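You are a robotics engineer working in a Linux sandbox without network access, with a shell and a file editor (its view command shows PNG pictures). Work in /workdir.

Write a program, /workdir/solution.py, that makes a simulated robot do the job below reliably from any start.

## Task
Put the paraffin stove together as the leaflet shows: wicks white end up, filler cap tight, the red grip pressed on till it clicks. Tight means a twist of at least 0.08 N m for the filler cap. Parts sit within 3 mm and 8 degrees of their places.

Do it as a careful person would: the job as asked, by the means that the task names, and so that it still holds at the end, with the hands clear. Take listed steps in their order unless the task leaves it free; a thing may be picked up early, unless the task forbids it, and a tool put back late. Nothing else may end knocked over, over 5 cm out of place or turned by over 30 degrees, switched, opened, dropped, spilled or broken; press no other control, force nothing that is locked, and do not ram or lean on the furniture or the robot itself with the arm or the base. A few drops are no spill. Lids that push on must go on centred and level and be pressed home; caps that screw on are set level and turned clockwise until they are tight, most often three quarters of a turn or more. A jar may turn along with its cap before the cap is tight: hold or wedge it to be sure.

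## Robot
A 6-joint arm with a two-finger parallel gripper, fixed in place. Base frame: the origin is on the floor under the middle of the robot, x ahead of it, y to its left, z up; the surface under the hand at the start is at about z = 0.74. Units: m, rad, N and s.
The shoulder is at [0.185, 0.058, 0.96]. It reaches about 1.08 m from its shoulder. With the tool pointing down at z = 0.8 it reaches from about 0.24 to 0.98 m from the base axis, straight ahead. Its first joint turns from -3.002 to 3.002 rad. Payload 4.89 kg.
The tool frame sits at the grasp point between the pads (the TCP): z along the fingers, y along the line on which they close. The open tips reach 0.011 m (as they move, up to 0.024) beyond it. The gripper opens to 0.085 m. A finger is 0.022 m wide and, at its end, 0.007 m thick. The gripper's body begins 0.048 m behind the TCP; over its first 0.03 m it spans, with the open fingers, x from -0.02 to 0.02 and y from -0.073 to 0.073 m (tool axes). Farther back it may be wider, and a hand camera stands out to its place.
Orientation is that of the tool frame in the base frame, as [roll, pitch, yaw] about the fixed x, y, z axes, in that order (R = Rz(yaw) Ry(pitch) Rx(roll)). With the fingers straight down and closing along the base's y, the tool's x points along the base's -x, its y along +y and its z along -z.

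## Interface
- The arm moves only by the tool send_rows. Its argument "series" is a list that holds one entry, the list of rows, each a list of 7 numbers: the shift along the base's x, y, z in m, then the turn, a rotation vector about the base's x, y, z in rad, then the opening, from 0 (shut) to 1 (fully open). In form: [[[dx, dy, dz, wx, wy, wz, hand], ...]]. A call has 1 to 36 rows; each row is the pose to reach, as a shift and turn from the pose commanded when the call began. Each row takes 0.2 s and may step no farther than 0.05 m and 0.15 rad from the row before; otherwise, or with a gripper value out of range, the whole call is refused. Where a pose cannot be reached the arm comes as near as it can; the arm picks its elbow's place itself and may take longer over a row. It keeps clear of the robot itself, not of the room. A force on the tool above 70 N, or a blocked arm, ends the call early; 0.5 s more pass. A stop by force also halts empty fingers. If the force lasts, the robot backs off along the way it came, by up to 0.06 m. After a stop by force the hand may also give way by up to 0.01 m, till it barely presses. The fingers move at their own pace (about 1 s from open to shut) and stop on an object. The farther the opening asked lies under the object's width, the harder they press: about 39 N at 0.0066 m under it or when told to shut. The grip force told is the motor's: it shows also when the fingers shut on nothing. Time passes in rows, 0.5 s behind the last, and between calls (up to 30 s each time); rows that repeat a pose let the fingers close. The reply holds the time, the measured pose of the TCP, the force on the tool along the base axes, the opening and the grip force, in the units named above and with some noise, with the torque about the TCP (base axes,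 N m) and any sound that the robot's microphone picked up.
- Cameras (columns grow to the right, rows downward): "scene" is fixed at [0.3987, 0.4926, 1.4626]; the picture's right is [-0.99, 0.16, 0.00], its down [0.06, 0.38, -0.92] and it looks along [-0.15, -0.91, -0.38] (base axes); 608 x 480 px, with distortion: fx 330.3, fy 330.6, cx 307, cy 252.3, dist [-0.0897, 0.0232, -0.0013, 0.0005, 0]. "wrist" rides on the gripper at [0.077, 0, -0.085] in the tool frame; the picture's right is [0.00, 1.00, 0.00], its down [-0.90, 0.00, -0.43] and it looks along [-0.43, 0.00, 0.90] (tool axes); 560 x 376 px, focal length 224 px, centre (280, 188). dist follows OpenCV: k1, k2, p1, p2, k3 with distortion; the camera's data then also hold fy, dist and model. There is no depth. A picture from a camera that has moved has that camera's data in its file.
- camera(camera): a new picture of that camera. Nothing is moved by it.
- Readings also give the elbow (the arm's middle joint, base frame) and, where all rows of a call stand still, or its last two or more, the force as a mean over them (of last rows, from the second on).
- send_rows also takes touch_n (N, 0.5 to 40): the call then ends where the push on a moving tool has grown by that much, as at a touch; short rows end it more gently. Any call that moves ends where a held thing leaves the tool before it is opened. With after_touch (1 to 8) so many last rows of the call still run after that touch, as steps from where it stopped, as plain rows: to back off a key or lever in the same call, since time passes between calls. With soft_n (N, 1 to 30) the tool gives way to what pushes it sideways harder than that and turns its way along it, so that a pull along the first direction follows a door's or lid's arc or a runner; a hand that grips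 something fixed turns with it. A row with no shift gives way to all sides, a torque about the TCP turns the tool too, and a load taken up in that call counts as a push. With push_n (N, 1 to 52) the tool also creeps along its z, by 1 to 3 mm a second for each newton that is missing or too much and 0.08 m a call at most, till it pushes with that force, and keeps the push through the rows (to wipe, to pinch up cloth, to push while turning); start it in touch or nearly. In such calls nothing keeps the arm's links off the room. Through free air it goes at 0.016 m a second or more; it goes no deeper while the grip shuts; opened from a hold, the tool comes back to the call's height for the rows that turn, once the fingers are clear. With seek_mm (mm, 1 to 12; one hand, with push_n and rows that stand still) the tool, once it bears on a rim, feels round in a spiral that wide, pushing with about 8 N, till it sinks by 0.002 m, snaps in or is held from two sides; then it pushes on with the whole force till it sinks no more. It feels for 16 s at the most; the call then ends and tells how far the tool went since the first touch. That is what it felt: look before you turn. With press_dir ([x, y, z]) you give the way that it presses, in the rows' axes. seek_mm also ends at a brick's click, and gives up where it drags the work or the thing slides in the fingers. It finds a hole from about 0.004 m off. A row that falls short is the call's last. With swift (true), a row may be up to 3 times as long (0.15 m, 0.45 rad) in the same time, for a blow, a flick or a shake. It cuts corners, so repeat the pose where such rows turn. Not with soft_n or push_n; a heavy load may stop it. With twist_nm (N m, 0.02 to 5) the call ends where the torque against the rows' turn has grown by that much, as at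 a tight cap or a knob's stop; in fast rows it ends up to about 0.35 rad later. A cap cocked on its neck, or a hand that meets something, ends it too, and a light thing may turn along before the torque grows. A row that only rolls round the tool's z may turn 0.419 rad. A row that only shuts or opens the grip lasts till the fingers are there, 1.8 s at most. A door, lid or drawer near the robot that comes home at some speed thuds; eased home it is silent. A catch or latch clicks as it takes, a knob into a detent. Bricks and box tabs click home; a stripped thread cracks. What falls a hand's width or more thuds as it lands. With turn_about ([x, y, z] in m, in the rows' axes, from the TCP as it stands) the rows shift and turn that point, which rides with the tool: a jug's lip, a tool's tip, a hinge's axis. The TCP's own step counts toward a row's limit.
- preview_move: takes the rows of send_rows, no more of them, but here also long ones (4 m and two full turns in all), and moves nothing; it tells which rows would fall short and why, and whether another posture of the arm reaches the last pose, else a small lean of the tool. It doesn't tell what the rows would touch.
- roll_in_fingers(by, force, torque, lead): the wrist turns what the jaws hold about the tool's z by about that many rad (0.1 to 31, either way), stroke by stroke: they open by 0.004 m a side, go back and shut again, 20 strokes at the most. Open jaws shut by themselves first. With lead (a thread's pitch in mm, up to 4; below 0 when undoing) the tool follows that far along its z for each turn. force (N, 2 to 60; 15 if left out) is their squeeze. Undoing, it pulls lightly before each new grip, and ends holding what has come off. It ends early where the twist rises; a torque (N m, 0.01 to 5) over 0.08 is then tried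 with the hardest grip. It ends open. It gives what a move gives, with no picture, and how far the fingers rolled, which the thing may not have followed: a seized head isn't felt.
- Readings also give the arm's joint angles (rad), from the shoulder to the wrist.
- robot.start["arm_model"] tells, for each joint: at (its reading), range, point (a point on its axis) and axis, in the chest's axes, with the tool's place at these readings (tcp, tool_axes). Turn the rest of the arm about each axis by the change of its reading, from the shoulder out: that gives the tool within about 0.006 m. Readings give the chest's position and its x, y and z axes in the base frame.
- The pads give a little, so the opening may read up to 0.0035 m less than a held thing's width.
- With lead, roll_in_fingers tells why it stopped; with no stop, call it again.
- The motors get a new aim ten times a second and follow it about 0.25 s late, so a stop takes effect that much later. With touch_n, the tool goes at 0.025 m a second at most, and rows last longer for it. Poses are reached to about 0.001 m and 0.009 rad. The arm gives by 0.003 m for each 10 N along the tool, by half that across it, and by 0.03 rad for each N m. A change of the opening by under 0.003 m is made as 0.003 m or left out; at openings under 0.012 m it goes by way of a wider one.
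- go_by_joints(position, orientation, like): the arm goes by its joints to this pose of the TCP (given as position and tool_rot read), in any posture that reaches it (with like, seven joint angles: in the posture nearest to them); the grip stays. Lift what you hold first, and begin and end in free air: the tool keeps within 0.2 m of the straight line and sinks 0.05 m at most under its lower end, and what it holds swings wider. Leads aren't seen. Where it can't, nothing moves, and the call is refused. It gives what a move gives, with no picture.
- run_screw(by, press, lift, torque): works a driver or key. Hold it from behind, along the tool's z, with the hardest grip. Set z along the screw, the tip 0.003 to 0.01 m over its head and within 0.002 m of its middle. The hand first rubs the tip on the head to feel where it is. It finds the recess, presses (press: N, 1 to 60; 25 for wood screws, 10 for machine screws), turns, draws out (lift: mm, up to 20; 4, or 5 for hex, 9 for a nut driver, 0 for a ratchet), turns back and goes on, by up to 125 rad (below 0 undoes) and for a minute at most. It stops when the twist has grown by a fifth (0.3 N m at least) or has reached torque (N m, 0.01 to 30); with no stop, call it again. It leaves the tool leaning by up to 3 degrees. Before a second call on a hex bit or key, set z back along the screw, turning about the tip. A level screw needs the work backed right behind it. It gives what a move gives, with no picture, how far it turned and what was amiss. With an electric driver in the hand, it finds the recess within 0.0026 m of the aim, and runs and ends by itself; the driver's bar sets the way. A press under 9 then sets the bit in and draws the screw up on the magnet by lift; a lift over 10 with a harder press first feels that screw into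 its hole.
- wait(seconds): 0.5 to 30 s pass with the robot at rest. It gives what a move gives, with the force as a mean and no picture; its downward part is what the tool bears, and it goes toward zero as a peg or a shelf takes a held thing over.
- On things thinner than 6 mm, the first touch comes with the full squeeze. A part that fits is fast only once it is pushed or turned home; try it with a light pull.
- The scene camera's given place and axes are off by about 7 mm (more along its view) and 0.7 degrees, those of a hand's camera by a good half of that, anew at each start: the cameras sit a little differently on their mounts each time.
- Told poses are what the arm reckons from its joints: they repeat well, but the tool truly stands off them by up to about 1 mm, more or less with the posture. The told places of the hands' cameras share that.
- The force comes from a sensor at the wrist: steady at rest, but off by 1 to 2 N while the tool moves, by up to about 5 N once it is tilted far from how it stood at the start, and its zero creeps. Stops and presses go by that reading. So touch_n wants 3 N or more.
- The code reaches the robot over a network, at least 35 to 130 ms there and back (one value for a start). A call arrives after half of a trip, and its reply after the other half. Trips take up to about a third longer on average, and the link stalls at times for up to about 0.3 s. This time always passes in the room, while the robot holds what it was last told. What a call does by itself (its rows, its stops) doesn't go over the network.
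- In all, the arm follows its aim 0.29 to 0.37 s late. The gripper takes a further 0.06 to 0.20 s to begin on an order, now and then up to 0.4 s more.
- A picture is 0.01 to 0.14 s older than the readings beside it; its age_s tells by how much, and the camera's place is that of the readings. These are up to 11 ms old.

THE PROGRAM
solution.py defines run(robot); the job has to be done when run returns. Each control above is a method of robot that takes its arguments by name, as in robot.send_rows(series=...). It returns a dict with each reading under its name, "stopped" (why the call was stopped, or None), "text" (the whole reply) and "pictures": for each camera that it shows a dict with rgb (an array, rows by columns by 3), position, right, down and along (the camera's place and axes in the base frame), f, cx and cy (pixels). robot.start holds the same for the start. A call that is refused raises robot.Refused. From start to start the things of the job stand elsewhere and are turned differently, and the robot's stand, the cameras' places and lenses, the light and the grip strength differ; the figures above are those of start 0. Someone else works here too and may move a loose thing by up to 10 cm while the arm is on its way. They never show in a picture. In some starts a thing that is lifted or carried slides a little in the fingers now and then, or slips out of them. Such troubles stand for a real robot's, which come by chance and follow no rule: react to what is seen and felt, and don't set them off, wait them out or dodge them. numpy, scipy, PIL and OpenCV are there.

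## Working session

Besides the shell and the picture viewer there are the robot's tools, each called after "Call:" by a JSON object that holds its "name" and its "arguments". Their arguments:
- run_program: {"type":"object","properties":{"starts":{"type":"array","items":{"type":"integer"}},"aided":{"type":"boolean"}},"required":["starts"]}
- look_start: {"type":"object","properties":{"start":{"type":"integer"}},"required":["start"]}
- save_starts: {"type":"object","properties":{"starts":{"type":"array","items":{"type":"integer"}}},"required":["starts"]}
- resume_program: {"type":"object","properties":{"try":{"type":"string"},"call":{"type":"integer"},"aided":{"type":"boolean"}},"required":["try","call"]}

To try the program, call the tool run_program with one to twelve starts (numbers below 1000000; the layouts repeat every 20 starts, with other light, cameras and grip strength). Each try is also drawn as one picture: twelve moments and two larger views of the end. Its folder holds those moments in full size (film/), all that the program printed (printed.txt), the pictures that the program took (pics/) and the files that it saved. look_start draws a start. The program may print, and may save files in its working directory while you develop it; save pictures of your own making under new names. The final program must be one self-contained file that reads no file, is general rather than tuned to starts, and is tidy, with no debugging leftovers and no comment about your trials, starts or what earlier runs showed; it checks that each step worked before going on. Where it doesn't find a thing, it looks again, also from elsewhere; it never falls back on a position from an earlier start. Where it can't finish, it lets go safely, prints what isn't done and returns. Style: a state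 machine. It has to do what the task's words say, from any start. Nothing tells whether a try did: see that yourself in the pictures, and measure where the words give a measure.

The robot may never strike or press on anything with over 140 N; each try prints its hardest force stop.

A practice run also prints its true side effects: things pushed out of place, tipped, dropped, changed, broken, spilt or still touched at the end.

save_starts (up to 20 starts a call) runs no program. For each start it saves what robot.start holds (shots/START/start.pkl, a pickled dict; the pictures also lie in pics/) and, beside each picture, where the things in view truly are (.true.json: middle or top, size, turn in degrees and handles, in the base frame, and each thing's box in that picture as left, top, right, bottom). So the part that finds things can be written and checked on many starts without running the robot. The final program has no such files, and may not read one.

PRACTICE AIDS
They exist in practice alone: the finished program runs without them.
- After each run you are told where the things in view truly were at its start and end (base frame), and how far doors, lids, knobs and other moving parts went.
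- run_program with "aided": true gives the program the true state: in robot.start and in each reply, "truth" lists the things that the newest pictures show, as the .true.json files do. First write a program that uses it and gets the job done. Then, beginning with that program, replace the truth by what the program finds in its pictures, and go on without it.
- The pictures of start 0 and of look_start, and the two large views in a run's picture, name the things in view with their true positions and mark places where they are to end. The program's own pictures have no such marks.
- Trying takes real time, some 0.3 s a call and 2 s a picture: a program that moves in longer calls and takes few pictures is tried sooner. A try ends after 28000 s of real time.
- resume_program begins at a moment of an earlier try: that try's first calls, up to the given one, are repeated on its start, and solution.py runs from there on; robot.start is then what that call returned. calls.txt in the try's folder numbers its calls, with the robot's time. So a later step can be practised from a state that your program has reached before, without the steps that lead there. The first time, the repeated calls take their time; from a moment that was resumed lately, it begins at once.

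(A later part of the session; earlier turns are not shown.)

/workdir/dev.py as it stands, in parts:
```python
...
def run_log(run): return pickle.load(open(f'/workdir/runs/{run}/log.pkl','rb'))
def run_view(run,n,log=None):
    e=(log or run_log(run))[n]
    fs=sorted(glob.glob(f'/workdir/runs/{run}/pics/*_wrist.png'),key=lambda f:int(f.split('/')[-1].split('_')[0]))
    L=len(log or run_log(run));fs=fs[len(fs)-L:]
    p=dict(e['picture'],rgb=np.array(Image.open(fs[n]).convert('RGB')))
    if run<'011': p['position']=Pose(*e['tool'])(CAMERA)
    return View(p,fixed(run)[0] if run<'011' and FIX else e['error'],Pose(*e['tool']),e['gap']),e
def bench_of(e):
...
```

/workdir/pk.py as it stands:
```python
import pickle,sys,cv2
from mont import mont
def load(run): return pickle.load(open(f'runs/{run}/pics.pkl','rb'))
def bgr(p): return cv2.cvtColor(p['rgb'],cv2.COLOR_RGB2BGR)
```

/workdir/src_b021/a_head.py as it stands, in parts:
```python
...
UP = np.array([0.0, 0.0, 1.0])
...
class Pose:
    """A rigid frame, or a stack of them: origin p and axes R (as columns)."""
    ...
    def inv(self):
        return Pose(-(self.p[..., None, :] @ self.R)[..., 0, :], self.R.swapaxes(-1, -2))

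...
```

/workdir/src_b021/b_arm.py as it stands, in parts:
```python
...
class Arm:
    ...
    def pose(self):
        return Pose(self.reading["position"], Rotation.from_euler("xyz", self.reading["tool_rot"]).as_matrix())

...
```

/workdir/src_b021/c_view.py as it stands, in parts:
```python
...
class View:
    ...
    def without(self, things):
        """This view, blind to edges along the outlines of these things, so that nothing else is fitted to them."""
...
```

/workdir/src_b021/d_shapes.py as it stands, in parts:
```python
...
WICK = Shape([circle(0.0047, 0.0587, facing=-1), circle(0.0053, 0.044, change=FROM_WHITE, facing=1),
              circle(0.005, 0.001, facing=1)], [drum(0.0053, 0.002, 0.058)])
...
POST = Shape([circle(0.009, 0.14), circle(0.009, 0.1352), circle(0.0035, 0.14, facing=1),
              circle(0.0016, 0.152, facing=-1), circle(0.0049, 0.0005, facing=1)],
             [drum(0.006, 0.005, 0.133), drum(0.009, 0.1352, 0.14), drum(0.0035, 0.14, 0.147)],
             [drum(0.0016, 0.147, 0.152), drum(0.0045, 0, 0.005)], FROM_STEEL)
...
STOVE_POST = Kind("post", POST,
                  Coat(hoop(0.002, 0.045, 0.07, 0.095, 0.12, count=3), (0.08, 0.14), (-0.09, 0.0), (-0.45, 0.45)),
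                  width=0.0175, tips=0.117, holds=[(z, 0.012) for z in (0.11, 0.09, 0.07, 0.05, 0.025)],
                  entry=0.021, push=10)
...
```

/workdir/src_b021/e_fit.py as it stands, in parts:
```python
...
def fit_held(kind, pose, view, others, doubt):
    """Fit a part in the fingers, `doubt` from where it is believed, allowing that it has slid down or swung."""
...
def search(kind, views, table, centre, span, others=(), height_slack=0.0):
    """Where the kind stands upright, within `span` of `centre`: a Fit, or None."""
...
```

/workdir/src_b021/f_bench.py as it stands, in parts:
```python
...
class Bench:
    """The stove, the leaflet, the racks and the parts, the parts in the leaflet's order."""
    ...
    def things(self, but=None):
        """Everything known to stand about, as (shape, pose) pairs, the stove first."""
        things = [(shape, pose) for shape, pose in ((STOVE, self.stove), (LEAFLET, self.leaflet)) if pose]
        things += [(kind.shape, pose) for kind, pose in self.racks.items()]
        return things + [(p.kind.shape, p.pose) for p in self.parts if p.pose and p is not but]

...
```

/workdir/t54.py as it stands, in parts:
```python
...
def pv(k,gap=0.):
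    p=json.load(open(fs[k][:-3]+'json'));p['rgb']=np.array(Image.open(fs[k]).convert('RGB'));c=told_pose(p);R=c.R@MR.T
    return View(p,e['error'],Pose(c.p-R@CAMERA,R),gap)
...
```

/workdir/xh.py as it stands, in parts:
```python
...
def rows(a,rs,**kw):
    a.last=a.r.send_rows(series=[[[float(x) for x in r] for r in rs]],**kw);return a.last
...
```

```bash
cd /workdir && cat src/f_bench.py
```

```text
# ---------------------------------------------------------------- what stands where

class Part:
    """One part of the stove: where it belongs (in the stove's frame) and where it was last seen."""

    def __init__(self, kind, seat, stand=None, hole=None):
        self.kind, self.seat, self.stand, self.hole = kind, Pose(seat), stand, hole
        self.pose = None
        self.seated = self.fastened = False
        self.failed_picks = []
        self.turns = 0


class Bench:
    """The stove, the leaflet, the racks and the parts, the parts in the leaflet's order."""

    def __init__(self):
        self.stove = self.leaflet = None
        self.racks = {}
        self.parts = [
            Part(FILLER_CAP, NECK + UP * 0.057), Part(LEVER_GRIP, PIN + UP * LEVER_TOP),
            *[Part(STOVE_WICK, tube + UP * 0.055, WICK_STAND, hole) for tube, hole in zip(TUBES, WICK_HOLES)],
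            Part(SMALL, UP * PLATE), Part(FLAME_SPREADER, UP * 0.159), Part(LARGE, UP * PLATE),
            Part(HEAT_SHIELD, UP * PLATE),
            *[Part(STOVE_POST, socket + UP * 0.055, POST_STAND, hole) for socket, hole in zip(SOCKETS, POST_HOLES)],
            Part(POT_RING, UP * 0.195)]

    @property
    def level(self):
        return self.stove.p[2]

    def seat(self, part):
        return self.stove @ part.seat

    def twins(self, part):
        """The part, and those of its kind whose seats are still free."""
        return [p for p in self.parts if p is part or (p.kind is part.kind and not p.seated)]

    def claim(self, part, pose):
        """Make the free seat at this pose the part's own, in exchange for the one that it had."""
        for twin in self.twins(part):
            if self.in_seat(twin, pose):
                part.seat, twin.seat = twin.seat, part.seat
                return

    def in_seat(self, part, pose):
        pose = pose @ part.kind.shape.flip if part.kind.tube and pose.tilt > np.pi / 2 else pose
        return np.linalg.norm(pose.p - self.seat(part).p) < (0.008 if part.fastened else 0.003) and pose.tilt < 0.12

    def things(self, but=None):
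        """Everything known to stand about, as (shape, pose) pairs, the stove first."""
        things = [(shape, pose) for shape, pose in ((STOVE, self.stove), (LEAFLET, self.leaflet)) if pose]
        things += [(kind.shape, pose) for kind, pose in self.racks.items()]
        return things + [(p.kind.shape, p.pose) for p in self.parts if p.pose and p is not but]

    def set_rack(self, kind, pose):
        self.racks[kind] = pose
        for part in self.parts:
            if part.stand is kind:
                part.pose = Pose(pose(part.hole))

    def nests(self, part):
        """The poses in the free seats of its kind and in the free holes of its rack."""
        holes = [self.racks[p.stand](p.hole) for p in self.parts if p.kind is part.kind and p.stand in self.racks]
        taken = [p.pose.p for p in self.parts if p.pose and p is not part]
        return [self.seat(twin) for twin in self.twins(part)] + [
            Pose(hole) for hole in holes if all(flat(place - hole) > 0.01 for place in taken)]

    def assembly(self):
        """The stove with all that is seated on it, as one shape."""
        edges, walls, bulk = [STOVE.edges], [], list(STOVE.drums)
        for part in self.parts:
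            if part.seated and part.pose and not part.kind.period:
                shape, (x, y, z) = part.kind.shape, part.seat.p
                edges.append(shape.edges + np.pad(part.seat.p, (0, 9)))
                walls += list(shape.walls + [x, y, 0, 0, z, z])
                bulk += list(shape.drums[len(shape.walls):] + [x, y, 0, 0, z, z])
        return Shape(edges, walls, bulk)

    def move_stove(self, pose):
        for part in self.parts:
            if part.seated and part.pose:
                part.pose = pose @ self.stove.inv() @ part.pose
        self.stove = pose

    def obstacles(self, but, doubt):
        """Points on the things, each with the distance to keep from it; `doubt` more from the loose parts."""
        loose = [part.pose for part in self.parts if not part.seated and not part.stand]
        return np.vstack([np.zeros((0, 4))] + [
            np.insert(pose(shape.cloud), 3, 0.028 + doubt * (pose in loose), 1) for shape, pose in self.things(but)])


# ---------------------------------------------------------------- choosing how to hold a part

PAD_POINTS = [(0, 0.009, 1), (0, 0.0035, 1.5), *[(side * x, z, cost) for side in (-1, 1) for x, z, cost in
                                                 ((0.005, 0.006, 1.3), (0.005, 0.003, 1.8), (0.008, 0.003, 2.3))]]
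FROM_ABOVE = [(0, up) for up in (0, 0.015, 0.03, 0.05, 0.08)]
ALONG_FINGERS = [(0, 0), (0.013, 0), (0.026, 0), (0.04, 0), (0, 0.03), (0.04, 0.03), (0.04, 0.07)]


class Grasps:
    """Ways to hold a kind across one width: tool poses in its frame, and their costs.

    A row gives the height on the part, the lean against its axis, the point of the pads, and the cost.
    The `usual` grasps suit a part that stands upright and are reached from above.
    """

    def __init__(self, kind, width, rows, usual=False):
        self.width, self.usual, self.open = width, usual, min(width + kind.play, FULL_GAP)
        self.ways = FROM_ABOVE if usual else ALONG_FINGERS
        by_ends, self.by_eye = kind.rod and width > kind.size, kind is POT_RING and width > kind.width
        self.seats = usual or (not by_ends if kind.rod else width == kind.width and kind is not FILLER_CAP)
        rows = [(*row, side) for row in rows for side in ((-1, 1) if kind.out else (1,))]
        height, lean, x, z, self.costs, side = np.array(rows).T
        axes = hand_down(np.pi * (side < 0) * bool(kind.period), lean) @ yawed(by_ends * np.pi / 2)
        self.costs += 4 * (by_ends or self.by_eye)
        out = EYES[0, 0] if self.by_eye else kind.out
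        pinch = out * radial(0 * side if kind.period else side * np.pi / 2) + UP * height[:, None]
        self.poses = Pose(pinch, axes) @ Pose(np.stack([-x, 0 * x, z - tip_reach(width)], 1))
        if not usual:
            clear = self.room(kind, width, 0) > -0.0015
            for back in (0, 0.013, 0.026):
                clear &= self.room(kind, self.open, back) > 0.002
            self.poses, self.costs = self.poses[clear], self.costs[clear]

    def room(self, kind, gap, back):
        balls = hand_balls(gap)
        return (gaps(self.poses(balls[:, :3] - UP * back), -np.inf, [(kind.shape, Pose())]) - balls[:, 3]).min(1)


def leans_for(kind, width):
    """The angles between the fingers and a part's axis at which it may be held across this width."""
    if kind.rod and width > kind.size:
        return np.radians([-90, 90])
    limit = 90 if kind is POT_RING and width == kind.width else 180
    return np.radians(np.arange(10 - limit, limit + 1, 10))


@lru_cache(maxsize=None)
def grasp_families(kind, usual):
    if usual:
        leans = (0,) if kind is FILLER_CAP else (0, 0.12, 0.24, 0.36, 0.5)
        return [Grasps(kind, kind.width, [(kind.tips + 0.009 * np.cos(lean) + 0.011 * np.sin(lean), lean, 0, 0.009,
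                                           4 * lean) for lean in leans], True)]
    sag = 20 * (kind is STOVE_POST)
    return [Grasps(kind, width, [(height, lean, x, z, cost + sag * abs(height - kind.size))
                                 for height, across in kind.holds if across == width
                                 for lean in leans_for(kind, width) for x, z, cost in PAD_POINTS])
            for width in sorted({across for _, across in kind.holds})]


def spins(kind):
    return Pose(R=yawed(np.arange(0, TAU - 0.01, kind.period or TAU / 24)))


def equals(kind, pose):
    """The poses that look the same as this one; of a round part, some have their y level."""
    if not kind.period:
        pose = Pose(pose.p, yawed(bearing(pose.axis)) @ pitched(pose.tilt))
    ends = [pose, pose @ kind.shape.flip] if kind.tube else [pose]
    return Pose([end.p for end in ends], [end.R for end in ends]).times(spins(kind))


def attitudes(kind):
    """The poses in which a part may be put down, with its middle over the origin, and their costs."""
    if kind.rod:
        tilts = {90: 3, 0: 0} if kind is STOVE_WICK else {90: 3}
    elif kind.size > kind.shape.height:
        tilts = {0: 0, 20: 1, 40: 3, 60: 6, 72: 10} if kind is not FILLER_CAP else {0: 0, 90: 6, 180: 12}
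    else:
        tilts = {0: 0, 90: 6, 180: 12}
    poses = Pose(R=pitched(np.radians(list(tilts)))).times(spins(kind))
    offsets = -poses(kind.shape.middle[None])[:, 0]
    offsets[:, 2] = -poses(kind.shape.cloud)[..., 2].min(1)
    return poses.shifted(offsets), np.repeat(list(tilts.values()), len(offsets) // len(tilts))


class Plan:
    """A way to take a part that lies at `pose`: `grasp` is the tool's pose in the part's frame."""

    def __init__(self, cost, pose, family, grasp, direct):
        self.cost, self.pose, self.family, self.grasp, self.direct = cost, pose, family, grasp, direct

    def approach(self, kind):
        """The tool's poses on the way to the part: hovering, close by, and round it."""
        pick = self.pose @ self.grasp
        if self.family.usual:
            near = pick.shifted(UP * (kind.shape.height - kind.tips + 0.008))
            return near.shifted(UP * 0.017), near, pick
        near = pick.shifted(-0.04 * pick.axis)
        return near.shifted(UP * 0.03), near, pick


class Planner:
    """Chooses grasps and places at which the hand has room and the arm reaches."""

    DETOUR = 14  # the cost of putting a part down to take it anew

    def __init__(self, bench, reach):
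        self.bench, self.reach = bench, reach

    def costs(self, tools, gap, ways, part, squeeze=0.002, sink=0.0):
        """The cost of each tool pose, reached by `ways` (back along the fingers, up).

        The hand may seem to reach into things by `squeeze` and into the table by `sink`, at a price.
        """
        costs, balls, level = self.reach.strain(tools), hand_balls(gap), self.bench.level
        floor = (tools.p[:, 2:] + tools.R[:, 2] @ balls[:, :3].T - balls[:, 3] * 1.1).min(1) - level
        costs += np.where(floor > 0.0005 - sink, 500 * np.maximum(0.0015 - floor, 0), np.inf)
        room, things = np.full(len(costs), 0.01), self.bench.things(part)
        radii = np.append(balls[:, 3], [0.06] * 3)
        for back, up in ways:
            live = np.flatnonzero(np.isfinite(costs) & (room > -squeeze))
            moved = tools[live].shifted(UP * up - back * tools.axis[live])
            end, hinge, _ = self.reach.wrist(moved)
            links = end[:, None] + hinge[:, None] * self.reach.side * np.array([[0], [0.5], [1]])
            clear = gaps(np.hstack([moved(balls[:, :3]), links]), -np.inf, things) - radii
            clear[(clear < 0) & (radii == 0)] *= 3  # the fingers' corners are exact, the balls generous
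            room[live] = np.minimum(room[live], np.minimum(clear.min(1), end[:, 2] - 0.07 - level))
            short = np.maximum(0.006 - self.reach.spare(moved), 0)
            costs[live] += short * (1000 if up < 0.04 else 30)
        return np.where(room > -squeeze, costs + 200 * (0.01 - room) + 1000 * np.maximum(0.002 - room, 0), np.inf)

    def seating(self, part, family, grasps):
        """The poses in which the part may be seated, and their costs (rows) for each of the grasps (columns)."""
        kind = part.kind
        twins = self.bench.twins(part) if kind is STOVE_POST and not family.usual else [part]
        seats = Pose([self.bench.seat(twin).p for twin in twins], [self.bench.stove.R] * len(twins)).times(spins(kind))
        short = 0.3 * kind.entry * (kind.rod and not family.usual)
        tools = seats.shifted(UP * short).times(grasps)
        rise = 0.16 if kind is STOVE_POST else 0.12 if kind.tube else 0.08
        costs = self.costs(tools, family.width + EASE, FROM_ABOVE[:-1] + [(0, rise)], part,
                           0.008 if family.usual else 0.001)
        return seats, costs.reshape(len(seats.p), -1)

    def seat_for(self, part, plan):
        """The best of the poses in which to seat the part, with the seat's mouth in sight if that can be."""
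        seats, costs = self.seating(part, plan.family, plan.grasp[None])
        above = UP * (part.kind.entry + 0.008)
        for k in np.flatnonzero(np.isfinite(costs[:, 0]) & (not part.kind.out)):
            eye, mouth = (seats[k] @ plan.grasp)(CAMERA) + above, seats[k](above[None])
            costs[k] += 0.6 * any(shape.hides(pose.inv()(eye), pose.inv()(mouth))[0]
                                  for shape, pose in self.bench.things(part))
        return seats[costs.argmin()]

    @staticmethod
    def laying(kind, family, grasps):
        """The attitudes for putting a part down on an open table, and their costs (rows) for each grasp."""
        poses, costs = attitudes(kind)
        tools, balls = poses.times(grasps), hand_balls(family.open)
        floor = (tools.p[:, 2:] + tools.R[:, 2] @ balls[:, :3].T - balls[:, 3] * 1.1).min(1)
        slant = np.pi - tools.tilt
        extra = 1.5 * slant ** 2 + 500 * np.maximum(0.001 - floor, 0)
        extra[(floor < -0.002) | (slant > 1.06)] = np.inf
        return poses, costs[:, None] + extra.reshape(len(costs), -1)

    def open_spots(self, part, near, views, table):
        """Places on the table that are bare and roomy, with their costs, the best first."""
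        spots = self.bench.stove(np.mgrid[-0.14:0.17:0.02, -0.42:0.43:0.02, :1].reshape(3, -1).T)
        points, size = self.bench.obstacles(part, 0), part.kind.size
        room = np.array([flat(points[:, :3] - spot).min() for spot in spots]) - size
        bare = bare_table(spots[:, None] + np.vstack([hoop(size, 0), hoop(size + 0.04, 0, 0)]), views, table)
        costs = 80 * np.maximum(0.06 - room, 0) + 100 * (room < 0.005)
        costs += 15 * (1 - bare.mean(1)) + 5 * flat(spots - near)
        for _ in range(5):
            k = costs.argmin()
            yield spots[k], costs[k]
            costs[flat(spots - spots[k]) < 0.07] = np.inf

    def place_for(self, part, plan, views, table):
        """A pose on the table in which the held part can be put down, and from which it can be taken well."""
        poses, costs = self.laying(part.kind, plan.family, plan.grasp[None])
        best, options = np.argsort(costs[:, 0])[:6], []
        for spot, rank in self.open_spots(part, plan.pose.p, views, table):
            for quarter in np.arange(4) * TAU / 4:
                places = Pose(spot, yawed(quarter + np.array([0, 0.5, 1]))).times(poses[best])
                totals = (self.costs(places @ plan.grasp, plan.family.open, ALONG_FINGERS, part, 0, 0.003)
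                          + np.tile(costs[best, 0], 3) + rank)
                options.append((totals.min(), places[totals.argmin()]))
        options = sorted((option for option in options if option[0] < 100), key=lambda option: option[0])[:10]
        if not options:
            raise Trouble(f"there is no place to put the {part.kind.name} down")
        sequels = [self.picking(part, place) for _, place in options]
        return options[np.argmin([cost + (sequel.cost if sequel else 50)
                                  for (cost, _), sequel in zip(options, sequels)])][1]

    def plans(self, part, poses, family, squeeze):
        """The cheapest plans of a family: to seat the part at once, and to put it down first."""
        tools = poses.times(family.poses)
        costs = self.costs(tools, family.open, family.ways, part, squeeze)
        live = np.flatnonzero(np.isfinite(costs))
        costs[live[np.isinf(self.costs(tools[live], family.width, [(0, 0)], part, squeeze, 0.003))]] = np.inf
        for pick in part.failed_picks:
            alike = abs((tools.R * pick.R).sum(1)).min(1) > 0.93
            costs += 8 * (alike & (np.linalg.norm(tools.p - pick.p, axis=1) < 0.012))
        costs = costs.reshape(len(poses.p), -1) + family.costs
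        live = np.flatnonzero(np.isfinite(costs.min(0)))
        if len(live):
            grasps = family.poses[live]
            endings = [(False, self.DETOUR + self.laying(part.kind, family, grasps)[1].min(0))]
            if family.seats:
                endings.append((True, self.seating(part, family, grasps)[1].min(0)))
            for direct, ending in endings:
                totals = costs[:, live].min(0) + ending
                k = totals.argmin()
                yield Plan(totals[k], poses[costs[:, live[k]].argmin()], family, grasps[k], direct)

    def picking(self, part, pose):
        """The cheapest plan for a part at this pose, or None."""
        poses, plans = equals(part.kind, pose), []
        for usual, squeeze in ((True, 0.008), (False, 0.001), (False, 0.003), (False, 0.006)):
            if poses.tilt.min() < 0.1 or not usual:
                plans += [plan for family in grasp_families(part.kind, usual)
                          for plan in self.plans(part, poses, family, squeeze) if plan.cost < np.inf]
            if any(plan.cost < 8 or not usual for plan in plans):
                break
        return min(plans, key=lambda plan: plan.cost, default=None)

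    def blocker(self, part, plan):
        """A loose part that had better be moved out of the way before this one is taken, or None."""
        bar = plan.cost - self.DETOUR if plan else np.inf
        for other in self.bench.parts:
            if bar > 0 and other is not part and other.pose and not other.seated and not other.stand:
                pose, other.pose = other.pose, None
                freed = flat(pose.p - part.pose.p) < other.kind.size + 0.1 and self.picking(part, part.pose)
                other.pose = pose
                if freed and freed.cost < bar:
                    return other
        return None
```

```bash
cd /workdir && ls runs | tr '\n' ' ' && cat > t56.py <<'EOF'
exec(open('/workdir/dev.py').read())
import os
for f in sorted(glob.glob('runs/*/log.pkl')):
    run=f.split('/')[1]
    if run<'011': continue
    L=run_log(run);rows={}
    for e in L:
        if e['hold'] and e['state'] in('aim','insert'):
            k=Bench().parts[e['part']].kind;H=Pose(*e['hold'])
            side=np.degrees(np.pi-H.tilt)
            if side>32: rows.setdefault((k.name,bool(e.get('truth'))),[]).append(e['n'])
    if rows: print(run,rows)
EOF
python3 t56.py; cat y3.py
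```

```text
002_start1 003_start1 004_start1 005_start1 006_start1 007_start10 007_start19 007_start4 007_start5 007_start6 007_start7 008_start1 009_start20 009_start22 009_start23 009_start24 009_start25 009_start26 010_start27 010_start28 010_start29 010_start30 010_start31 010_start32 010_start33 010_start34 010_start35 010_start36 010_start37 010_start38 011_start40 011_start41 011_start42 011_start43 011_start44 011_start45 011_start46 011_start47 011_start48 011_start49 011_start50 011_start51 012_start52 012_start53 012_start54 012_start55 013_start56 013_start57 013_start58 013_start59 013_start60 013_start61 013_start62 013_start63 013_start64 013_start65 013_start66 013_start67 014_start68 014_start69 014_start70 014_start71 014_start72 014_start73 014_start74 014_start75 014_start76 014_start77 014_start78 014_start79 015_start80 015_start81 015_start82 015_start83 015_start84 015_start85 015_start86 015_start87 015_start88 015_start89 015_start90 015_start91 017_start87 018_start86 019_start86 020_start91 021_start100 021_start101 021_start102 021_start103 021_start92 021_start93 021_start94 021_start95 021_start96 021_start97 021_start98 021_start99 022_start104 022_start105 022_start106 022_start107 022_start108 022_start109 022_start110 022_start111 022_start112 022_start113 022_start114 022_start115 023_start105 012_start52 {('wick', True): [54, 55]}
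012_start54 {('post', True): [165, 166]}
013_start56 {('heat shield', True): [189, 190]}
013_start58 {('red grip', True): [19, 20]}
013_start59 {('wick', True): [89, 90, 91]}
013_start61 {('wick', True): [36, 37, 38], ('post', True): [152, 153]}
013_start63 {('wick', True): [67, 68], ('post', True): [134, 135]}
013_start64 {('wick', True): [64, 65], ('post', True): [142, 143]}
014_start72 {('small sleeve', False): [56, 57]}
014_start77 {('wick', False): [40, 41]}
015_start80 {('wick', True): [76, 85, 86]}
015_start81 {('post', True): [182, 183]}
015_start83 {('red grip', True): [20], ('wick', True): [68, 69], ('post', True): [184, 185]}
015_start84 {('wick', True): [55, 56]}
015_start85 {('post', True): [127, 128]}
015_start86 {('wick', True): [56, 57], ('post', True): [154, 155, 156]}
015_start87 {('wick', True): [52, 53, 54, 71, 72]}
015_start88 {('wick', True): [42, 43], ('post', True): [129, 130]}
015_start89 {('post', True): [115, 116]}
015_start90 {('post', True): [170, 171]}
015_start91 {('wick', True): [114, 115]}
018_start86 {('red grip', True): [14]}
020_start91 {('wick', True): [13, 14, 15]}

import random as _rn
_choose0=Job.choose
def _choose(self):
    if not hasattr(self,'_rng'):
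        self._rng=r=_rn.Random(int(abs(self.arm.reading['time_s'])*1000+self.bench.stove.p[0]*1e6))
        self._drop=set(r.sample(range(2,10),2))|{r.choice([0,1,1]),r.choice([14,15,16])}|set(r.sample([10,11,12,13,17],2))
        self._when=None;_say('DROPS',sorted(self._drop))
        arm=self.arm;send0=arm.send
        def send(poses,**k):
            if self._when is None or not self.hold or self._st not in('lift','carry'): return send0(poses,**k)
            n=int((self._when-arm.reading['time_s'])/0.2)
            if n>=len(poses):
                if self._st=='lift': return send0(poses,**k)
                n=len(poses)-1
            n=max(n,0)
            if n>20: send0(poses[:n-10]);poses=poses[n-10:];n=10
            poses=poses[:n+4];w=self.plan.family.width+.012;self._when=None
            rows=[[*map(float,q.p-arm.aim.p),*map(float,Rotation.from_matrix(q.R@arm.aim.R.T).as_rotvec()),0 if j<n else min(w/FULL_GAP,1)] for j,q in enumerate(poses)]
            arm.note(self.robot.send_rows(series=[rows]));arm.aim=arm.pose
            send0([arm.aim.shifted(UP*.02)]);arm.lost=True;arm.reading['stopped']='INDUCED DROP';return True
        arm.send=send
    return _choose0(self)
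_choose.__name__='choose';Job.choose=_choose
_lift0=Job.lift
def _lift(self):
    i=self.bench.parts.index(self.part)
    if i in self._drop: self._drop.discard(i);self._when=self.arm.reading['time_s']+self._rng.uniform(1.0,5.5)
    return _lift0(self)
_lift.__name__='lift';Job.lift=_lift
_gu0=Job.give_up
def _gu(self):
    _gu0(self)
    if not self.part: return self.report
    self.part.seated=True;self.part.pose=None;self.setbacks=0;_say('SKIPPED')
    return self.choose
_gu.__name__='give_up';Job.give_up=_gu
```

```bash
cd /workdir && cat > t57.py <<'EOF'
exec(open('/workdir/dev.py').read())
from multiprocessing import Pool
def tr(e,kind,pose):
    T=e.get('truth')
    if not T: return None
    T=T['things'] if isinstance(T,dict) else T
    w=kind.name.split();mid=pose(kind.shape.middle)
    T=[t for t in T if w[-1] in t['name'] and 'centre' in t and (w[-1]!='sleeve' or w[0] in t['name'])]
    if not T: return None
    return min(T,key=lambda t:np.linalg.norm(t['centre']-mid))
def one(run):
    L=run_log(run);out=[]
    for e in L:
        if e['hold'] and e['state'] in('aim','insert'):
            b=bench_of(e);part=b.parts[e['part']];k=part.kind;H=Pose(*e['hold'])
            if np.degrees(np.pi-H.tilt)>32:
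                v,_=run_view(run,e['n'],L);others=b.things(part);s='%s %3d %-8s'%(run,e['n'],k.name[:8])
                for vv in (v,v.without(others)):
                    f=fit_held(k,v.tool@H,vv,others,.001);h=v.tool.inv()@f.pose;t=tr(e,k,f.pose)
                    s+=' | sup %.2f n%3d swing %5.1f foot %s'%(f.support,f.count,np.degrees(np.arcsin((h.R@H.R.T)[0,2])),np.round((h.p-H.p)*1000,1))
                    if t: s+=' err %.1f tilt %.0f/%s'%(1000*np.linalg.norm(t['centre']-f.pose(k.shape.middle)),np.degrees(f.pose.tilt),t.get('tilt'))
                out.append(s)
    return out
if __name__=='__main__':
    runs=[f.split('/')[1] for f in sorted(glob.glob('runs/*/log.pkl')) if f.split('/')[1]>='012']
    for o in Pool(4).map(one,runs):
        for s in o: print(s)
EOF
nproc; time python3 t57.py; cat > t58.py <<'EOF'
__name__='x';exec(open('/workdir/t54.py').read())
V={k:pv(k,.0118) for k in (83,84,85)}
t=V[84].tool;H0=t.inv()@Pose(S.p+UP*.028,S.R)
others=b.things(post)
for k,v in V.items():
  for vv in (v,v.without(others)):
    f=fit_held(STOVE_POST,v.tool@H0,vv,others,.001);h=v.tool.inv()@f.pose
    print(k,'fit sup %.2f'%f.support,f.count,'swing %.1f'%np.degrees(np.arcsin((h.R@H0.R.T)[0,2])),'foot',(b.stove.R.T@(f.pose.p-v.tool(H0.p))*1000).round(1),'nominal foot',(b.stove.R.T@(v.tool(H0.p)-S.p)*1000).round(1))
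EOF
python3 t58.py
```

```text
2
012_start52  54 wick     | sup 0.84 n 43 swing  -0.6 foot [-0.8  0.6  0.3] err 0.9 tilt 1/1 | sup 0.84 n 43 swing  -0.6 foot [-0.8  0.6  0.3] err 0.9 tilt 1/1
012_start52  55 wick     | sup 1.00 n 44 swing  -0.7 foot [-0.1  0.1  0.2] err 0.6 tilt 1/1 | sup 1.00 n 44 swing  -0.8 foot [-0.1  0.1  0.2] err 0.6 tilt 1/1
012_start54 165 post     | sup 0.70 n 75 swing   0.3 foot [ 0.6  0.  -0.1] err 1.8 tilt 0/0 | sup 0.69 n 66 swing   0.2 foot [ 0.5  0.2 -0.2] err 1.9 tilt 0/0
012_start54 166 post     | sup 0.66 n 78 swing  -0.1 foot [ 0.1  0.2 -0.5] err 1.9 tilt 0/0 | sup 0.63 n 74 swing  -0.0 foot [ 0.1  0.3 -0.5] err 1.9 tilt 0/0
013_start56 189 heat shi | sup 0.72 n103 swing   1.5 foot [-0.2 -0.1  1. ] err 0.9 tilt 2/178 | sup 0.76 n100 swing   1.4 foot [-0.2  0.   1.1] err 1.0 tilt 1/178
013_start56 190 heat shi | sup 0.61 n 75 swing   0.1 foot [-0.6 -0.5  0.3] err 1.9 tilt 0/179 | sup 0.58 n 72 swing   0.1 foot [-0.6 -0.5  0.3] err 1.9 tilt 0/179
013_start58  19 red grip | sup 0.88 n 58 swing  -1.9 foot [-0.2  0.  -0.3] | sup 0.86 n 57 swing  -1.9 foot [-0.2 -0.  -0.2]
013_start58  20 red grip | sup 0.93 n 60 swing  -0.2 foot [-0.1  0.3  0. ] | sup 0.93 n 60 swing  -0.2 foot [-0.1  0.3  0. ]
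013_start59  89 wick     | sup 0.97 n 22 swing  -0.4 foot [-0.1 -0.   0. ] err 0.8 tilt 1/1 | sup 0.96 n 21 swing  -0.1 foot [0.  0.1 0.3] err 0.9 tilt 0/1
013_start59  90 wick     | sup 0.79 n 24 swing  -4.3 foot [-2.1  0.1 -3.3] err 2.0 tilt 5/1 | sup 0.79 n 24 swing  -4.3 foot [-2.1  0.1 -3.3] err 2.0 tilt 5/1
013_start59  91 wick     | sup 0.73 n 26 swing  -2.5 foot [-0.9  0.  -2.1] err 3.5 tilt 3/5 | sup 0.86 n 22 swing  11.1 foot [7.5 0.3 6.3] err 2.2 tilt 11/5
013_start61  36 wick     | sup 0.59 n 29 swing  -0.8 foot [ 0.1  0.8 -0.3] err 0.7 tilt 1/2 | sup 0.78 n 23 swing  -0.4 foot [ 0.4  0.8 -0.1] err 0.7 tilt 1/2
013_start61  37 wick     | sup 0.68 n 31 swing  -5.9 foot [-0.2  0.2 -5.2] err 2.6 tilt 7/2 | sup 0.64 n 28 swing  -4.3 foot [-1.6  0.4 -3.3] err 1.2 tilt 5/2
013_start61  38 wick     | sup 0.76 n 27 swing   3.8 foot [0.4 0.4 3.4] err 1.1 tilt 4/5 | sup 0.76 n 27 swing   3.8 foot [0.4 0.4 3.4] err 1.1 tilt 4/5
013_start61 152 post     | sup 0.70 n 59 swing   0.4 foot [ 0.3 -0.1 -1.4] err 0.7 tilt 0/1 | sup 0.67 n 56 swing   0.4 foot [ 0.2  0.3 -1.4] err 0.6 tilt 0/1
013_start61 153 post     | sup 0.66 n 59 swing   0.1 foot [ 0.  -0.4 -0.1] err 0.9 tilt 0/0 | sup 0.69 n 58 swing  -0.1 foot [-0.  -0.   0.2] err 0.7 tilt 0/0
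013_start63  67 wick     | sup 0.89 n 35 swing  -1.6 foot [-0.4  0.7  0.2] err 1.4 tilt 2/1 | sup 0.89 n 35 swing  -1.6 foot [-0.4  0.7  0.2] err 1.4 tilt 2/1
013_start63  68 wick     | sup 0.91 n 34 swing  -1.0 foot [-0.4  0.   0.3] err 1.5 tilt 1/1 | sup 0.97 n 34 swing  -1.0 foot [-0.4  0.1  0.3] err 1.5 tilt 1/1
013_start63 134 post     | sup 0.68 n 59 swing   1.2 foot [1.8 0.  1. ] err 1.8 tilt 1/1 | sup 0.67 n 54 swing   1.2 foot [1.8 0.  1.2] err 1.8 tilt 1/1
013_start63 135 post     | sup 0.68 n 59 swing  -0.5 foot [-0.3 -0.1 -1.6] err 2.1 tilt 0/1 | sup 0.69 n 57 swing  -0.3 foot [ 0.  -0.  -1.1] err 2.0 tilt 0/1
013_start64  64 wick     | sup 0.90 n 42 swing  -0.9 foot [-2.4 -0.  -1. ] err 0.9 tilt 1/1 | sup 0.90 n 42 swing  -0.9 foot [-2.4 -0.  -1. ] err 0.9 tilt 1/1
013_start64  65 wick     | sup 0.97 n 40 swing  -0.8 foot [-0.1  0.1 -0. ] err 0.6 tilt 2/1 | sup 0.97 n 40 swing  -0.8 foot [-0.1  0.1 -0. ] err 0.6 tilt 2/1
013_start64 142 post     | sup 0.69 n 70 swing  -0.0 foot [-0.   0.1 -1.5] err 1.5 tilt 0/0 | sup 0.67 n 63 swing  -0.0 foot [-0.   0.  -1.5] err 1.5 tilt 0/0
013_start64 143 post     | sup 0.77 n 69 swing   0.1 foot [ 0.5 -0.   0.1] err 1.9 tilt 0/0 | sup 0.77 n 69 swing   0.1 foot [ 0.5 -0.   0.1] err 1.9 tilt 0/0
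014_start72  56 small sl | sup 0.87 n115 swing  -3.7 foot [-3.9  0.2  3.3] | sup 0.88 n113 swing  -3.7 foot [-3.9  0.2  3.3]
014_start72  57 small sl | sup 0.78 n114 swing   0.1 foot [ 0.5  0.2 -0.5] | sup 0.77 n110 swing   0.1 foot [ 0.5  0.2 -0.4]
014_start77  40 wick     | sup 0.65 n 23 swing  -1.4 foot [-0.8 -0.1 -0.8] | sup 0.65 n 23 swing  -1.4 foot [-0.8 -0.1 -0.8]
014_start77  41 wick     | sup 0.76 n 25 swing  -2.2 foot [-1.5  0.7 -1.4] | sup 0.75 n 20 swing  -2.1 foot [-1.4  0.5 -1.3]
015_start80  76 wick     | sup 0.73 n 33 swing -10.3 foot [-4.  -0.7 12.2] err 10.4 tilt 10/1 | sup 0.73 n 33 swing -10.3 foot [-4.  -0.7 12.2] err 10.4 tilt 10/1
015_start80  85 wick     | sup 0.88 n 33 swing   0.1 foot [ 0.5 -0.2 -0.4] err 1.2 tilt 1/1 | sup 0.88 n 33 swing   0.1 foot [ 0.5 -0.2 -0.4] err 1.2 tilt 1/1
015_start80  86 wick     | sup 0.97 n 33 swing  -0.7 foot [-0.1  0.   0.2] err 0.4 tilt 0/1 | sup 0.88 n 33 swing  -0.8 foot [-0.2  0.   0.4] err 0.4 tilt 0/1
015_start81 182 post     | sup 0.54 n 26 swing   0.6 foot [ 1.2  0.4 -0.5] err 0.7 tilt 1/1 | sup 0.53 n 25 swing   0.7 foot [ 1.2  0.4 -0.6] err 0.8 tilt 1/1
015_start81 183 post     | sup 0.74 n 25 swing   0.2 foot [ 0.   0.1 -0.2] err 1.1 tilt 1/0 | sup 0.67 n 23 swing   0.1 foot [-0.1  0.3 -0.1] err 1.1 tilt 1/0
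015_start83  20 red grip | sup 0.88 n 26 swing   0.0 foot [-0.2  0.2  0.6] | sup 0.86 n 21 swing   0.1 foot [-0.1  0.3  0.5]
015_start83  68 wick     | sup 0.79 n 19 swing  -0.2 foot [-0.3  0.1  0. ] err 1.1 tilt 0/0 | sup 0.79 n 19 swing  -0.2 foot [-0.3  0.1  0. ] err 1.1 tilt 0/0
015_start83  69 wick     | sup 0.86 n 21 swing  -0.3 foot [-0.2  0.1 -0.1] err 0.7 tilt 1/0 | sup 0.86 n 21 swing  -0.3 foot [-0.2  0.1 -0.1] err 0.7 tilt 1/0
015_start83 184 post     | sup 0.80 n 73 swing   0.0 foot [-0.3 -0.2 -1. ] err 1.8 tilt 0/0 | sup 0.80 n 68 swing   0.0 foot [-0.3 -0.2 -1. ] err 1.8 tilt 0/0
015_start83 185 post     | sup 0.72 n 73 swing  -0.1 foot [-1.2  0.   0.1] err 1.7 tilt 0/0 | sup 0.68 n 68 swing  -0.1 foot [-1.3  0.2  0.2] err 1.5 tilt 0/0
015_start84  55 wick     | sup 0.98 n 42 swing  -0.8 foot [-0.5  0.4 -0.1] err 1.1 tilt 1/0 | sup 0.98 n 42 swing  -0.8 foot [-0.5  0.4 -0.1] err 1.1 tilt 1/0
015_start84  56 wick     | sup 0.81 n 31 swing  -0.8 foot [-0.1  0.3  0.1] err 1.1 tilt 2/0 | sup 0.81 n 31 swing  -0.8 foot [-0.1  0.3  0.1] err 1.1 tilt 2/0
015_start85 127 post     | sup 0.57 n 24 swing   0.4 foot [ 1.2  0.  -0.2] err 0.6 tilt 0/1 | sup 0.57 n 24 swing   0.4 foot [ 1.2  0.  -0.2] err 0.6 tilt 0/1
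015_start85 128 post     | sup 0.64 n 24 swing  -0.1 foot [-0.4 -0.4 -0.1] err 1.0 tilt 0/1 | sup 0.64 n 24 swing  -0.1 foot [-0.4 -0.4 -0.1] err 1.0 tilt 0/1
015_start86  56 wick     | sup 0.76 n 40 swing   1.9 foot [ 1.2  0.2 -0.9] err 1.4 tilt 2/3 | sup 0.76 n 40 swing   1.9 foot [ 1.2  0.2 -0.9] err 1.4 tilt 2/3
015_start86  57 wick     | sup 0.69 n 40 swing   0.9 foot [ 0.4  0.2 -0.2] err 2.3 tilt 1/2 | sup 0.72 n 40 swing   0.9 foot [ 0.3  0.3 -0.1] err 2.4 tilt 1/2
015_start86 154 post     | sup 0.58 n 24 swing   0.7 foot [ 1.7 -0.5 -0.5] err 0.9 tilt 1/0 | sup 0.55 n 22 swing   0.8 foot [ 2.  -0.6 -0.6] err 1.0 tilt 1/0
015_start86 155 post     | sup 0.50 n 24 swing   0.1 foot [-0.  0. -0.] err 1.2 tilt 0/1 | sup 0.46 n 15 swing  -4.4 foot [ 4.6 -0.9 11.4] err 10.2 tilt 4/1
015_start86 156 post     | sup 0.53 n 24 swing  -0.4 foot [-1.   0.1  0.4] err 1.1 tilt 0/1 | sup 0.44 n 22 swing  -0.4 foot [-1.   0.2  0.4] err 1.2 tilt 0/1
015_start87  52 wick     | sup 0.92 n 11 swing   3.2 foot [ 4.7  0.1 -0.4] err 3.9 tilt 3/1 | sup 0.66 n 13 swing  -2.5 foot [-2.1  0.5 -1.4] err 1.2 tilt 2/1
015_start87  53 wick     | sup 0.83 n 10 swing  -0.1 foot [-0.3  0.2  0.1] err 3.4 tilt 0/4 | sup 0.75 n 11 swing  -0.1 foot [-0.3  0.1  0.1] err 3.4 tilt 0/4
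015_start87  54 wick     | sup 0.92 n 11 swing  -0.1 foot [-0.1  0.1  0.1] err 2.3 tilt 0/4 | sup 0.75 n 11 swing   0.0 foot [ 0.1 -0.   0. ] err 2.3 tilt 0/4
015_start87  71 wick     | sup 0.84 n 22 swing  -1.1 foot [-3.1  0.2 -1.4] err 1.4 tilt 1/1 | sup 0.74 n 23 swing  -0.5 foot [-3.6  0.2 -1.2] err 0.9 tilt 1/1
015_start87  72 wick     | sup 0.88 n 23 swing  -0.1 foot [-2.4  0.3  2. ] err 1.1 tilt 0/1 | sup 0.88 n 23 swing  -0.1 foot [-2.4  0.3  2. ] err 1.1 tilt 0/1
015_start88  42 wick     | sup 0.80 n 46 swing  -0.3 foot [-0.7 -1.5 -0.4] err 0.8 tilt 1/3 | sup 0.84 n 45 swing  -0.5 foot [-0.7 -1.4 -0.3] err 0.8 tilt 1/3
015_start88  43 wick     | sup 0.82 n 49 swing  -1.0 foot [-0.2  0.1  0.4] err 0.7 tilt 1/3 | sup 0.82 n 49 swing  -1.0 foot [-0.2  0.1  0.4] err 0.7 tilt 1/3
015_start88 129 post     | sup 0.61 n 69 swing  -0.5 foot [-0.  -0.8 -2. ] err 2.2 tilt 1/0 | sup 0.65 n 64 swing  -0.5 foot [-0.  -0.8 -2. ] err 2.2 tilt 1/0
015_start88 130 post     | sup 0.60 n 69 swing  -0.1 foot [-0.1 -0.2 -0.2] err 1.6 tilt 0/0 | sup 0.60 n 69 swing  -0.1 foot [-0.1 -0.2 -0.2] err 1.6 tilt 0/0
015_start89 115 post     | sup 0.61 n 68 swing  -0.5 foot [-1.2  0.1 -0.7] err 0.3 tilt 0/0 | sup 0.58 n 66 swing  -0.6 foot [-1.3 -0.  -0.7] err 0.2 tilt 0/0
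015_start89 116 post     | sup 0.64 n 66 swing   0.1 foot [ 0.4 -0.2 -0.6] err 0.9 tilt 0/0 | sup 0.68 n 63 swing   0.0 foot [ 0.3 -0.3 -0.6] err 0.9 tilt 0/0
015_start90 170 post     | sup 0.67 n 70 swing  -0.1 foot [ 0.  -0.1 -2. ] err 1.2 tilt 0/0 | sup 0.63 n 69 swing  -0.1 foot [-0.1 -0.  -2.1] err 1.3 tilt 0/0
015_start90 171 post     | sup 0.71 n 69 swing  -0.0 foot [-0.1  0.3 -0.2] err 1.8 tilt 0/0 | sup 0.72 n 68 swing  -0.0 foot [-0.1  0.3 -0.2] err 1.8 tilt 0/0
015_start91 114 wick     | sup 0.83 n 21 swing  -0.4 foot [-1.1  0.  -0.2] err 0.8 tilt 0/0 | sup 0.79 n 18 swing  -0.6 foot [-0.9  0.5 -0.4] err 0.8 tilt 1/0
015_start91 115 wick     | sup 0.89 n 21 swing   0.2 foot [-0.   0.2  0.1] err 1.4 tilt 0/0 | sup 0.89 n 21 swing   0.2 foot [-0.   0.2  0.1] err 1.4 tilt 0/0
018_start86  14 red grip | sup 0.90 n 29 swing  -0.5 foot [-1.5 -0.1  1.4] | sup 0.85 n 26 swing  -0.2 foot [-1.1 -0.2  1. ]
020_start91  13 wick     | sup 0.87 n 39 swing  -0.5 foot [ 0.2 -0.7 -0.4] err 1.5 tilt 1/1 | sup 0.87 n 39 swing  -0.5 foot [ 0.2 -0.7 -0.4] err 1.5 tilt 1/1
020_start91  14 wick     | sup 0.82 n 38 swing   0.0 foot [ 0.5 -0.1 -0.9] err 2.5 tilt 1/1 | sup 0.84 n 37 swing  -0.1 foot [ 0.4 -0.1 -0.8] err 2.4 tilt 1/1
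020_start91  15 wick     | sup 0.86 n 36 swing  -1.2 foot [-1.5  0.5  1.3] err 0.7 tilt 2/2 | sup 0.94 n 31 swing  -0.8 foot [-0.5  0.4  0.5] err 1.6 tilt 1/2
83 fit sup 0.50 32 swing 0.3 foot [0.8 0.8 0.1] nominal foot [  0.   -0.3 161.7]
83 fit sup 0.50 32 swing 0.3 foot [0.8 0.8 0.1] nominal foot [  0.   -0.3 161.7]
84 fit sup 0.60 33 swing 1.2 foot [0.9 0.5 0.2] nominal foot [ 0.  0. 28.]
84 fit sup 0.60 33 swing 1.2 foot [0.9 0.5 0.2] nominal foot [ 0.  0. 28.]
85 fit sup 0.74 30 swing -0.1 foot [ 1.2  0.9 -0.2] nominal foot [ 5.  -4.8 26.6]
85 fit sup 0.69 28 swing -0.1 foot [ 1.3  0.7 -0.2] nominal foot [ 5.  -4.8 26.6]
real	0m16.623s
user	0m31.188s
sys	0m0.786s
```

```bash
cd /workdir && cat > t59.py <<'EOF'
exec(open('/workdir/t57.py').read().split('def one')[0])
def one(run):
    L=run_log(run);out=[]
    for a,e in zip(L,L[1:]):
        if e['hold'] and e['state']=='aim' and a['state']=='aim':
            b=bench_of(e);part=b.parts[e['part']];k=part.kind;H=Pose(*e['hold'])
            if np.degrees(np.pi-H.tilt)>32:
                v,_=run_view(run,e['n'],L);others=b.things(part);s='%s %3d %-8s'%(run,e['n'],k.name[:8])
                for d in (.001,0):
                    f=fit_held(k,v.tool@H,v,others,d);h=v.tool.inv()@f.pose;t=tr(e,k,f.pose)
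                    s+=' | sup %.2f sw %5.1f foot %s'%(f.support,np.degrees(np.arcsin((h.R@H.R.T)[0,2])),np.round((h.p-H.p)*1000,1))
                    if t: s+=' err %.1f'%(1000*np.linalg.norm(t['centre']-f.pose(k.shape.middle)))
                out.append(s)
    return out
for run in [f.split('/')[1] for f in sorted(glob.glob('runs/*/log.pkl')) if f.split('/')[1]>='012']:
    for s in one(run): print(s)
EOF
python3 t59.py
python3 - <<'EOF'
import glob,re
# how the look from all sides ends for parts that are in their seats
n=0
for f in sorted(glob.glob('/workdir/runs/0[12]*/trace.txt')):
    L=open(f).read().splitlines();S=[(i,l) for i,l in enumerate(L) if l[:1].isalpha()]
    for (i,a),(j,b),(k,c) in zip(S,S[1:],S[2:]):
        if a.startswith('check') and b.startswith('inspect'):
            print(f[14:25],a,'|',[l.strip()[:24] for l in L[i:k] if re.search('fit (POST|WICK|[A-Z_]*) ',l) and 'ASSEM' not in l],[l.strip()[:40] for l in L[j:k] if 'FALLEN' in l],'->',c)
EOF
```

```text
012_start52  55 wick     | sup 1.00 sw  -0.7 foot [-0.1  0.1  0.2] err 0.6 | sup 1.00 sw  -0.4 foot [-0.   0.1  0.2] err 0.7
012_start54 166 post     | sup 0.66 sw  -0.1 foot [ 0.1  0.2 -0.5] err 1.9 | sup 0.63 sw  -0.0 foot [ 0.1  0.6 -0.2] err 1.7
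013_start56 190 heat shi | sup 0.61 sw   0.1 foot [-0.6 -0.5  0.3] err 1.9 | sup 0.65 sw  -0.0 foot [-0.6 -0.7  0.2] err 1.8
013_start58  20 red grip | sup 0.93 sw  -0.2 foot [-0.1  0.3  0. ] | sup 0.93 sw  -0.2 foot [-0.   0.3  0. ]
013_start59  90 wick     | sup 0.79 sw  -4.3 foot [-2.1  0.1 -3.3] err 2.0 | sup 0.83 sw  -1.4 foot [-0.8 -0.1 -0.7] err 1.4
013_start61  37 wick     | sup 0.68 sw  -5.9 foot [-0.2  0.2 -5.2] err 2.6 | sup 0.67 sw  -1.6 foot [-0.8  0.4 -0.4] err 0.9
013_start61 153 post     | sup 0.66 sw   0.1 foot [ 0.  -0.4 -0.1] err 0.9 | sup 0.68 sw   0.1 foot [ 0.  -0.  -0.1] err 0.8
013_start63  68 wick     | sup 0.91 sw  -1.0 foot [-0.4  0.   0.3] err 1.5 | sup 0.85 sw  -0.5 foot [-0.3  0.   0.2] err 1.4
013_start63 135 post     | sup 0.68 sw  -0.5 foot [-0.3 -0.1 -1.6] err 2.1 | sup 0.70 sw   0.2 foot [ 0.6 -0.   0.2] err 1.7
013_start64  65 wick     | sup 0.97 sw  -0.8 foot [-0.1  0.1 -0. ] err 0.6 | sup 0.95 sw  -0.2 foot [-0.1  0.1  0.1] err 0.6
013_start64 143 post     | sup 0.77 sw   0.1 foot [ 0.5 -0.   0.1] err 1.9 | sup 0.74 sw   0.1 foot [ 0.4 -0.   0.1] err 1.8
014_start72  57 small sl | sup 0.78 sw   0.1 foot [ 0.5  0.2 -0.5] | sup 0.76 sw   0.1 foot [ 0.3  0.2 -0.2]
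014_start77  41 wick     | sup 0.76 sw  -2.2 foot [-1.5  0.7 -1.4] | sup 0.74 sw  -1.9 foot [-1.4  0.5 -1.1]
015_start80  86 wick     | sup 0.97 sw  -0.7 foot [-0.1  0.   0.2] err 0.4 | sup 0.91 sw  -0.3 foot [-0.   0.   0.1] err 0.4
015_start81 183 post     | sup 0.74 sw   0.2 foot [ 0.   0.1 -0.2] err 1.1 | sup 0.50 sw   0.0 foot [-0.   0.1 -0. ] err 0.8
015_start83  69 wick     | sup 0.86 sw  -0.3 foot [-0.2  0.1 -0.1] err 0.7 | sup 0.81 sw  -0.2 foot [-0.1  0.1 -0.1] err 0.7
015_start83 185 post     | sup 0.72 sw  -0.1 foot [-1.2  0.   0.1] err 1.7 | sup 0.74 sw  -0.0 foot [-1.1  0.1  0. ] err 1.8
015_start84  56 wick     | sup 0.81 sw  -0.8 foot [-0.1  0.3  0.1] err 1.1 | sup 0.88 sw  -0.3 foot [-0.2  0.2  0.1] err 0.9
015_start85 128 post     | sup 0.64 sw  -0.1 foot [-0.4 -0.4 -0.1] err 1.0 | sup 0.57 sw  -0.1 foot [-0.4 -0.3  0. ] err 1.0
015_start86  57 wick     | sup 0.69 sw   0.9 foot [ 0.4  0.2 -0.2] err 2.3 | sup 0.70 sw   0.3 foot [ 0.3  0.2 -0.2] err 2.2
015_start86 155 post     | sup 0.50 sw   0.1 foot [-0.  0. -0.] err 1.2 | sup 0.50 sw   0.1 foot [ 0.1 -0.  -0. ] err 1.2
015_start87  53 wick     | sup 0.83 sw  -0.1 foot [-0.3  0.2  0.1] err 3.4 | sup 0.92 sw   1.2 foot [-6.  -0.  10.3] err 9.5
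015_start87  72 wick     | sup 0.88 sw  -0.1 foot [-2.4  0.3  2. ] err 1.1 | sup 0.88 sw   0.4 foot [ 0.2  0.3 -0.4] err 2.5
015_start88  43 wick     | sup 0.82 sw  -1.0 foot [-0.2  0.1  0.4] err 0.7 | sup 0.76 sw  -0.4 foot [-0.1  0.1  0.2] err 0.7
015_start88 130 post     | sup 0.60 sw  -0.1 foot [-0.1 -0.2 -0.2] err 1.6 | sup 0.60 sw  -0.1 foot [-0.2 -0.2 -0.2] err 1.5
015_start89 116 post     | sup 0.64 sw   0.1 foot [ 0.4 -0.2 -0.6] err 0.9 | sup 0.66 sw  -0.1 foot [ 0.3 -0.7 -0.2] err 0.4
015_start90 171 post     | sup 0.71 sw  -0.0 foot [-0.1  0.3 -0.2] err 1.8 | sup 0.71 sw  -0.1 foot [-0.2  0.2 -0.1] err 1.7
015_start91 115 wick     | sup 0.89 sw   0.2 foot [-0.   0.2  0.1] err 1.4 | sup 0.89 sw   0.1 foot [-0.   0.2  0.1] err 1.4
020_start91  14 wick     | sup 0.82 sw   0.0 foot [ 0.5 -0.1 -0.9] err 2.5 | sup 0.84 sw   0.2 foot [ 0.3 -0.  -0.2] err 1.8
012_start52 check wick#4 | ['fit WICK sup 0.64 27 [-0', 'fit WICK sup 0.84 112 [-'] [] -> approach wick#5
013_start56 check post#15 | ['fit POST sup 0.54 77 [-0', 'fit POST sup 0.63 290 [-'] ['FALLEN s0.62 m21 c1.00 t0 [651.6 -342.0 '] -> approach post#16
013_start59 check post#16 | ['fit POST sup 0.53 77 [-0', 'fit POST sup 0.69 297 [0'] ['FALLEN s0.68 m48 c1.00 t0 [419.9 -574.9 '] -> approach pot ring#17
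013_start61 check post#16 | ['fit POST sup 0.48 77 [-0', 'fit POST sup 0.70 292 [0'] [] -> approach pot ring#17
013_start64 check wick#4 | ['fit WICK sup 0.95 28 [0.', 'fit WICK sup 0.83 112 [-'] [] -> approach wick#5
014_start71 check post#15 | ['fit POST sup 0.45 76 [-0', 'fit POST sup 0.66 369 [-'] ['FALLEN s0.67 m64 c1.00 t0 [687.9 -306.6 '] -> approach post#16
014_start71 check post#16 | ['fit POST sup 0.51 77 [0.', 'fit POST sup 0.62 378 [0'] ['FALLEN s0.63 m32 c1.00 t0 [562.3 -432.8 '] -> approach pot ring#17
014_start74 check post#16 | ['fit POST sup 0.54 76 [-0', 'fit POST sup 0.77 374 [0'] [] -> approach pot ring#17
014_start77 check wick#6 | ['fit WICK sup 1.00 28 [0.', 'fit WICK sup 0.73 140 [-'] [] -> approach wick#7
014_start77 check post#15 | ['fit POST sup 0.51 77 [0.', 'fit POST sup 0.74 371 [0'] [] -> approach post#16
015_start80 check wick#9 | ['fit WICK sup 0.57 28 [-0', 'fit WICK sup 0.31 140 [1'] ['FALLEN s0.81 m53 c0.91 t90 [502.1 -437.4'] -> approach wick#9
015_start83 check flame spreader#11 | ['fit SPREADER sup 0.35 70', 'fit SPREADER sup 0.30 38'] ['FALLEN s0.83 m94 c1.00 t2 [625.1 -369.5 '] -> approach flame spreader#11
015_start83 check flame spreader#11 | ['fit SPREADER sup 0.26 68', 'fit SPREADER sup 0.28 38'] ['FALLEN s0.87 m91 c1.00 t180 [626.3 -370.'] -> approach flame spreader#11
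015_start83 check flame spreader#11 | ['fit SPREADER sup 0.38 72', 'fit SPREADER sup 0.32 38'] ['FALLEN s0.83 m96 c1.00 t1 [624.9 -372.0 '] -> approach flame spreader#11
015_start83 check flame spreader#11 | ['fit SPREADER sup 0.28 70', 'fit SPREADER sup 0.31 38'] ['FALLEN s0.81 m88 c1.00 t2 [626.7 -370.5 '] -> approach flame spreader#11
015_start83 check flame spreader#11 | ['fit SPREADER sup 0.25 68', 'fit SPREADER sup 0.31 38'] ['FALLEN s0.89 m97 c1.00 t179 [627.0 -372.'] -> give_up flame spreader#11
018_start86 check heat shield#13 | ['fit SHIELD sup 0.44 160 ', 'fit SHIELD sup 0.53 728 '] ['FALLEN s0.57 m10 c0.63 t176 [697.0 -441.'] -> inspect heat shield#13
```

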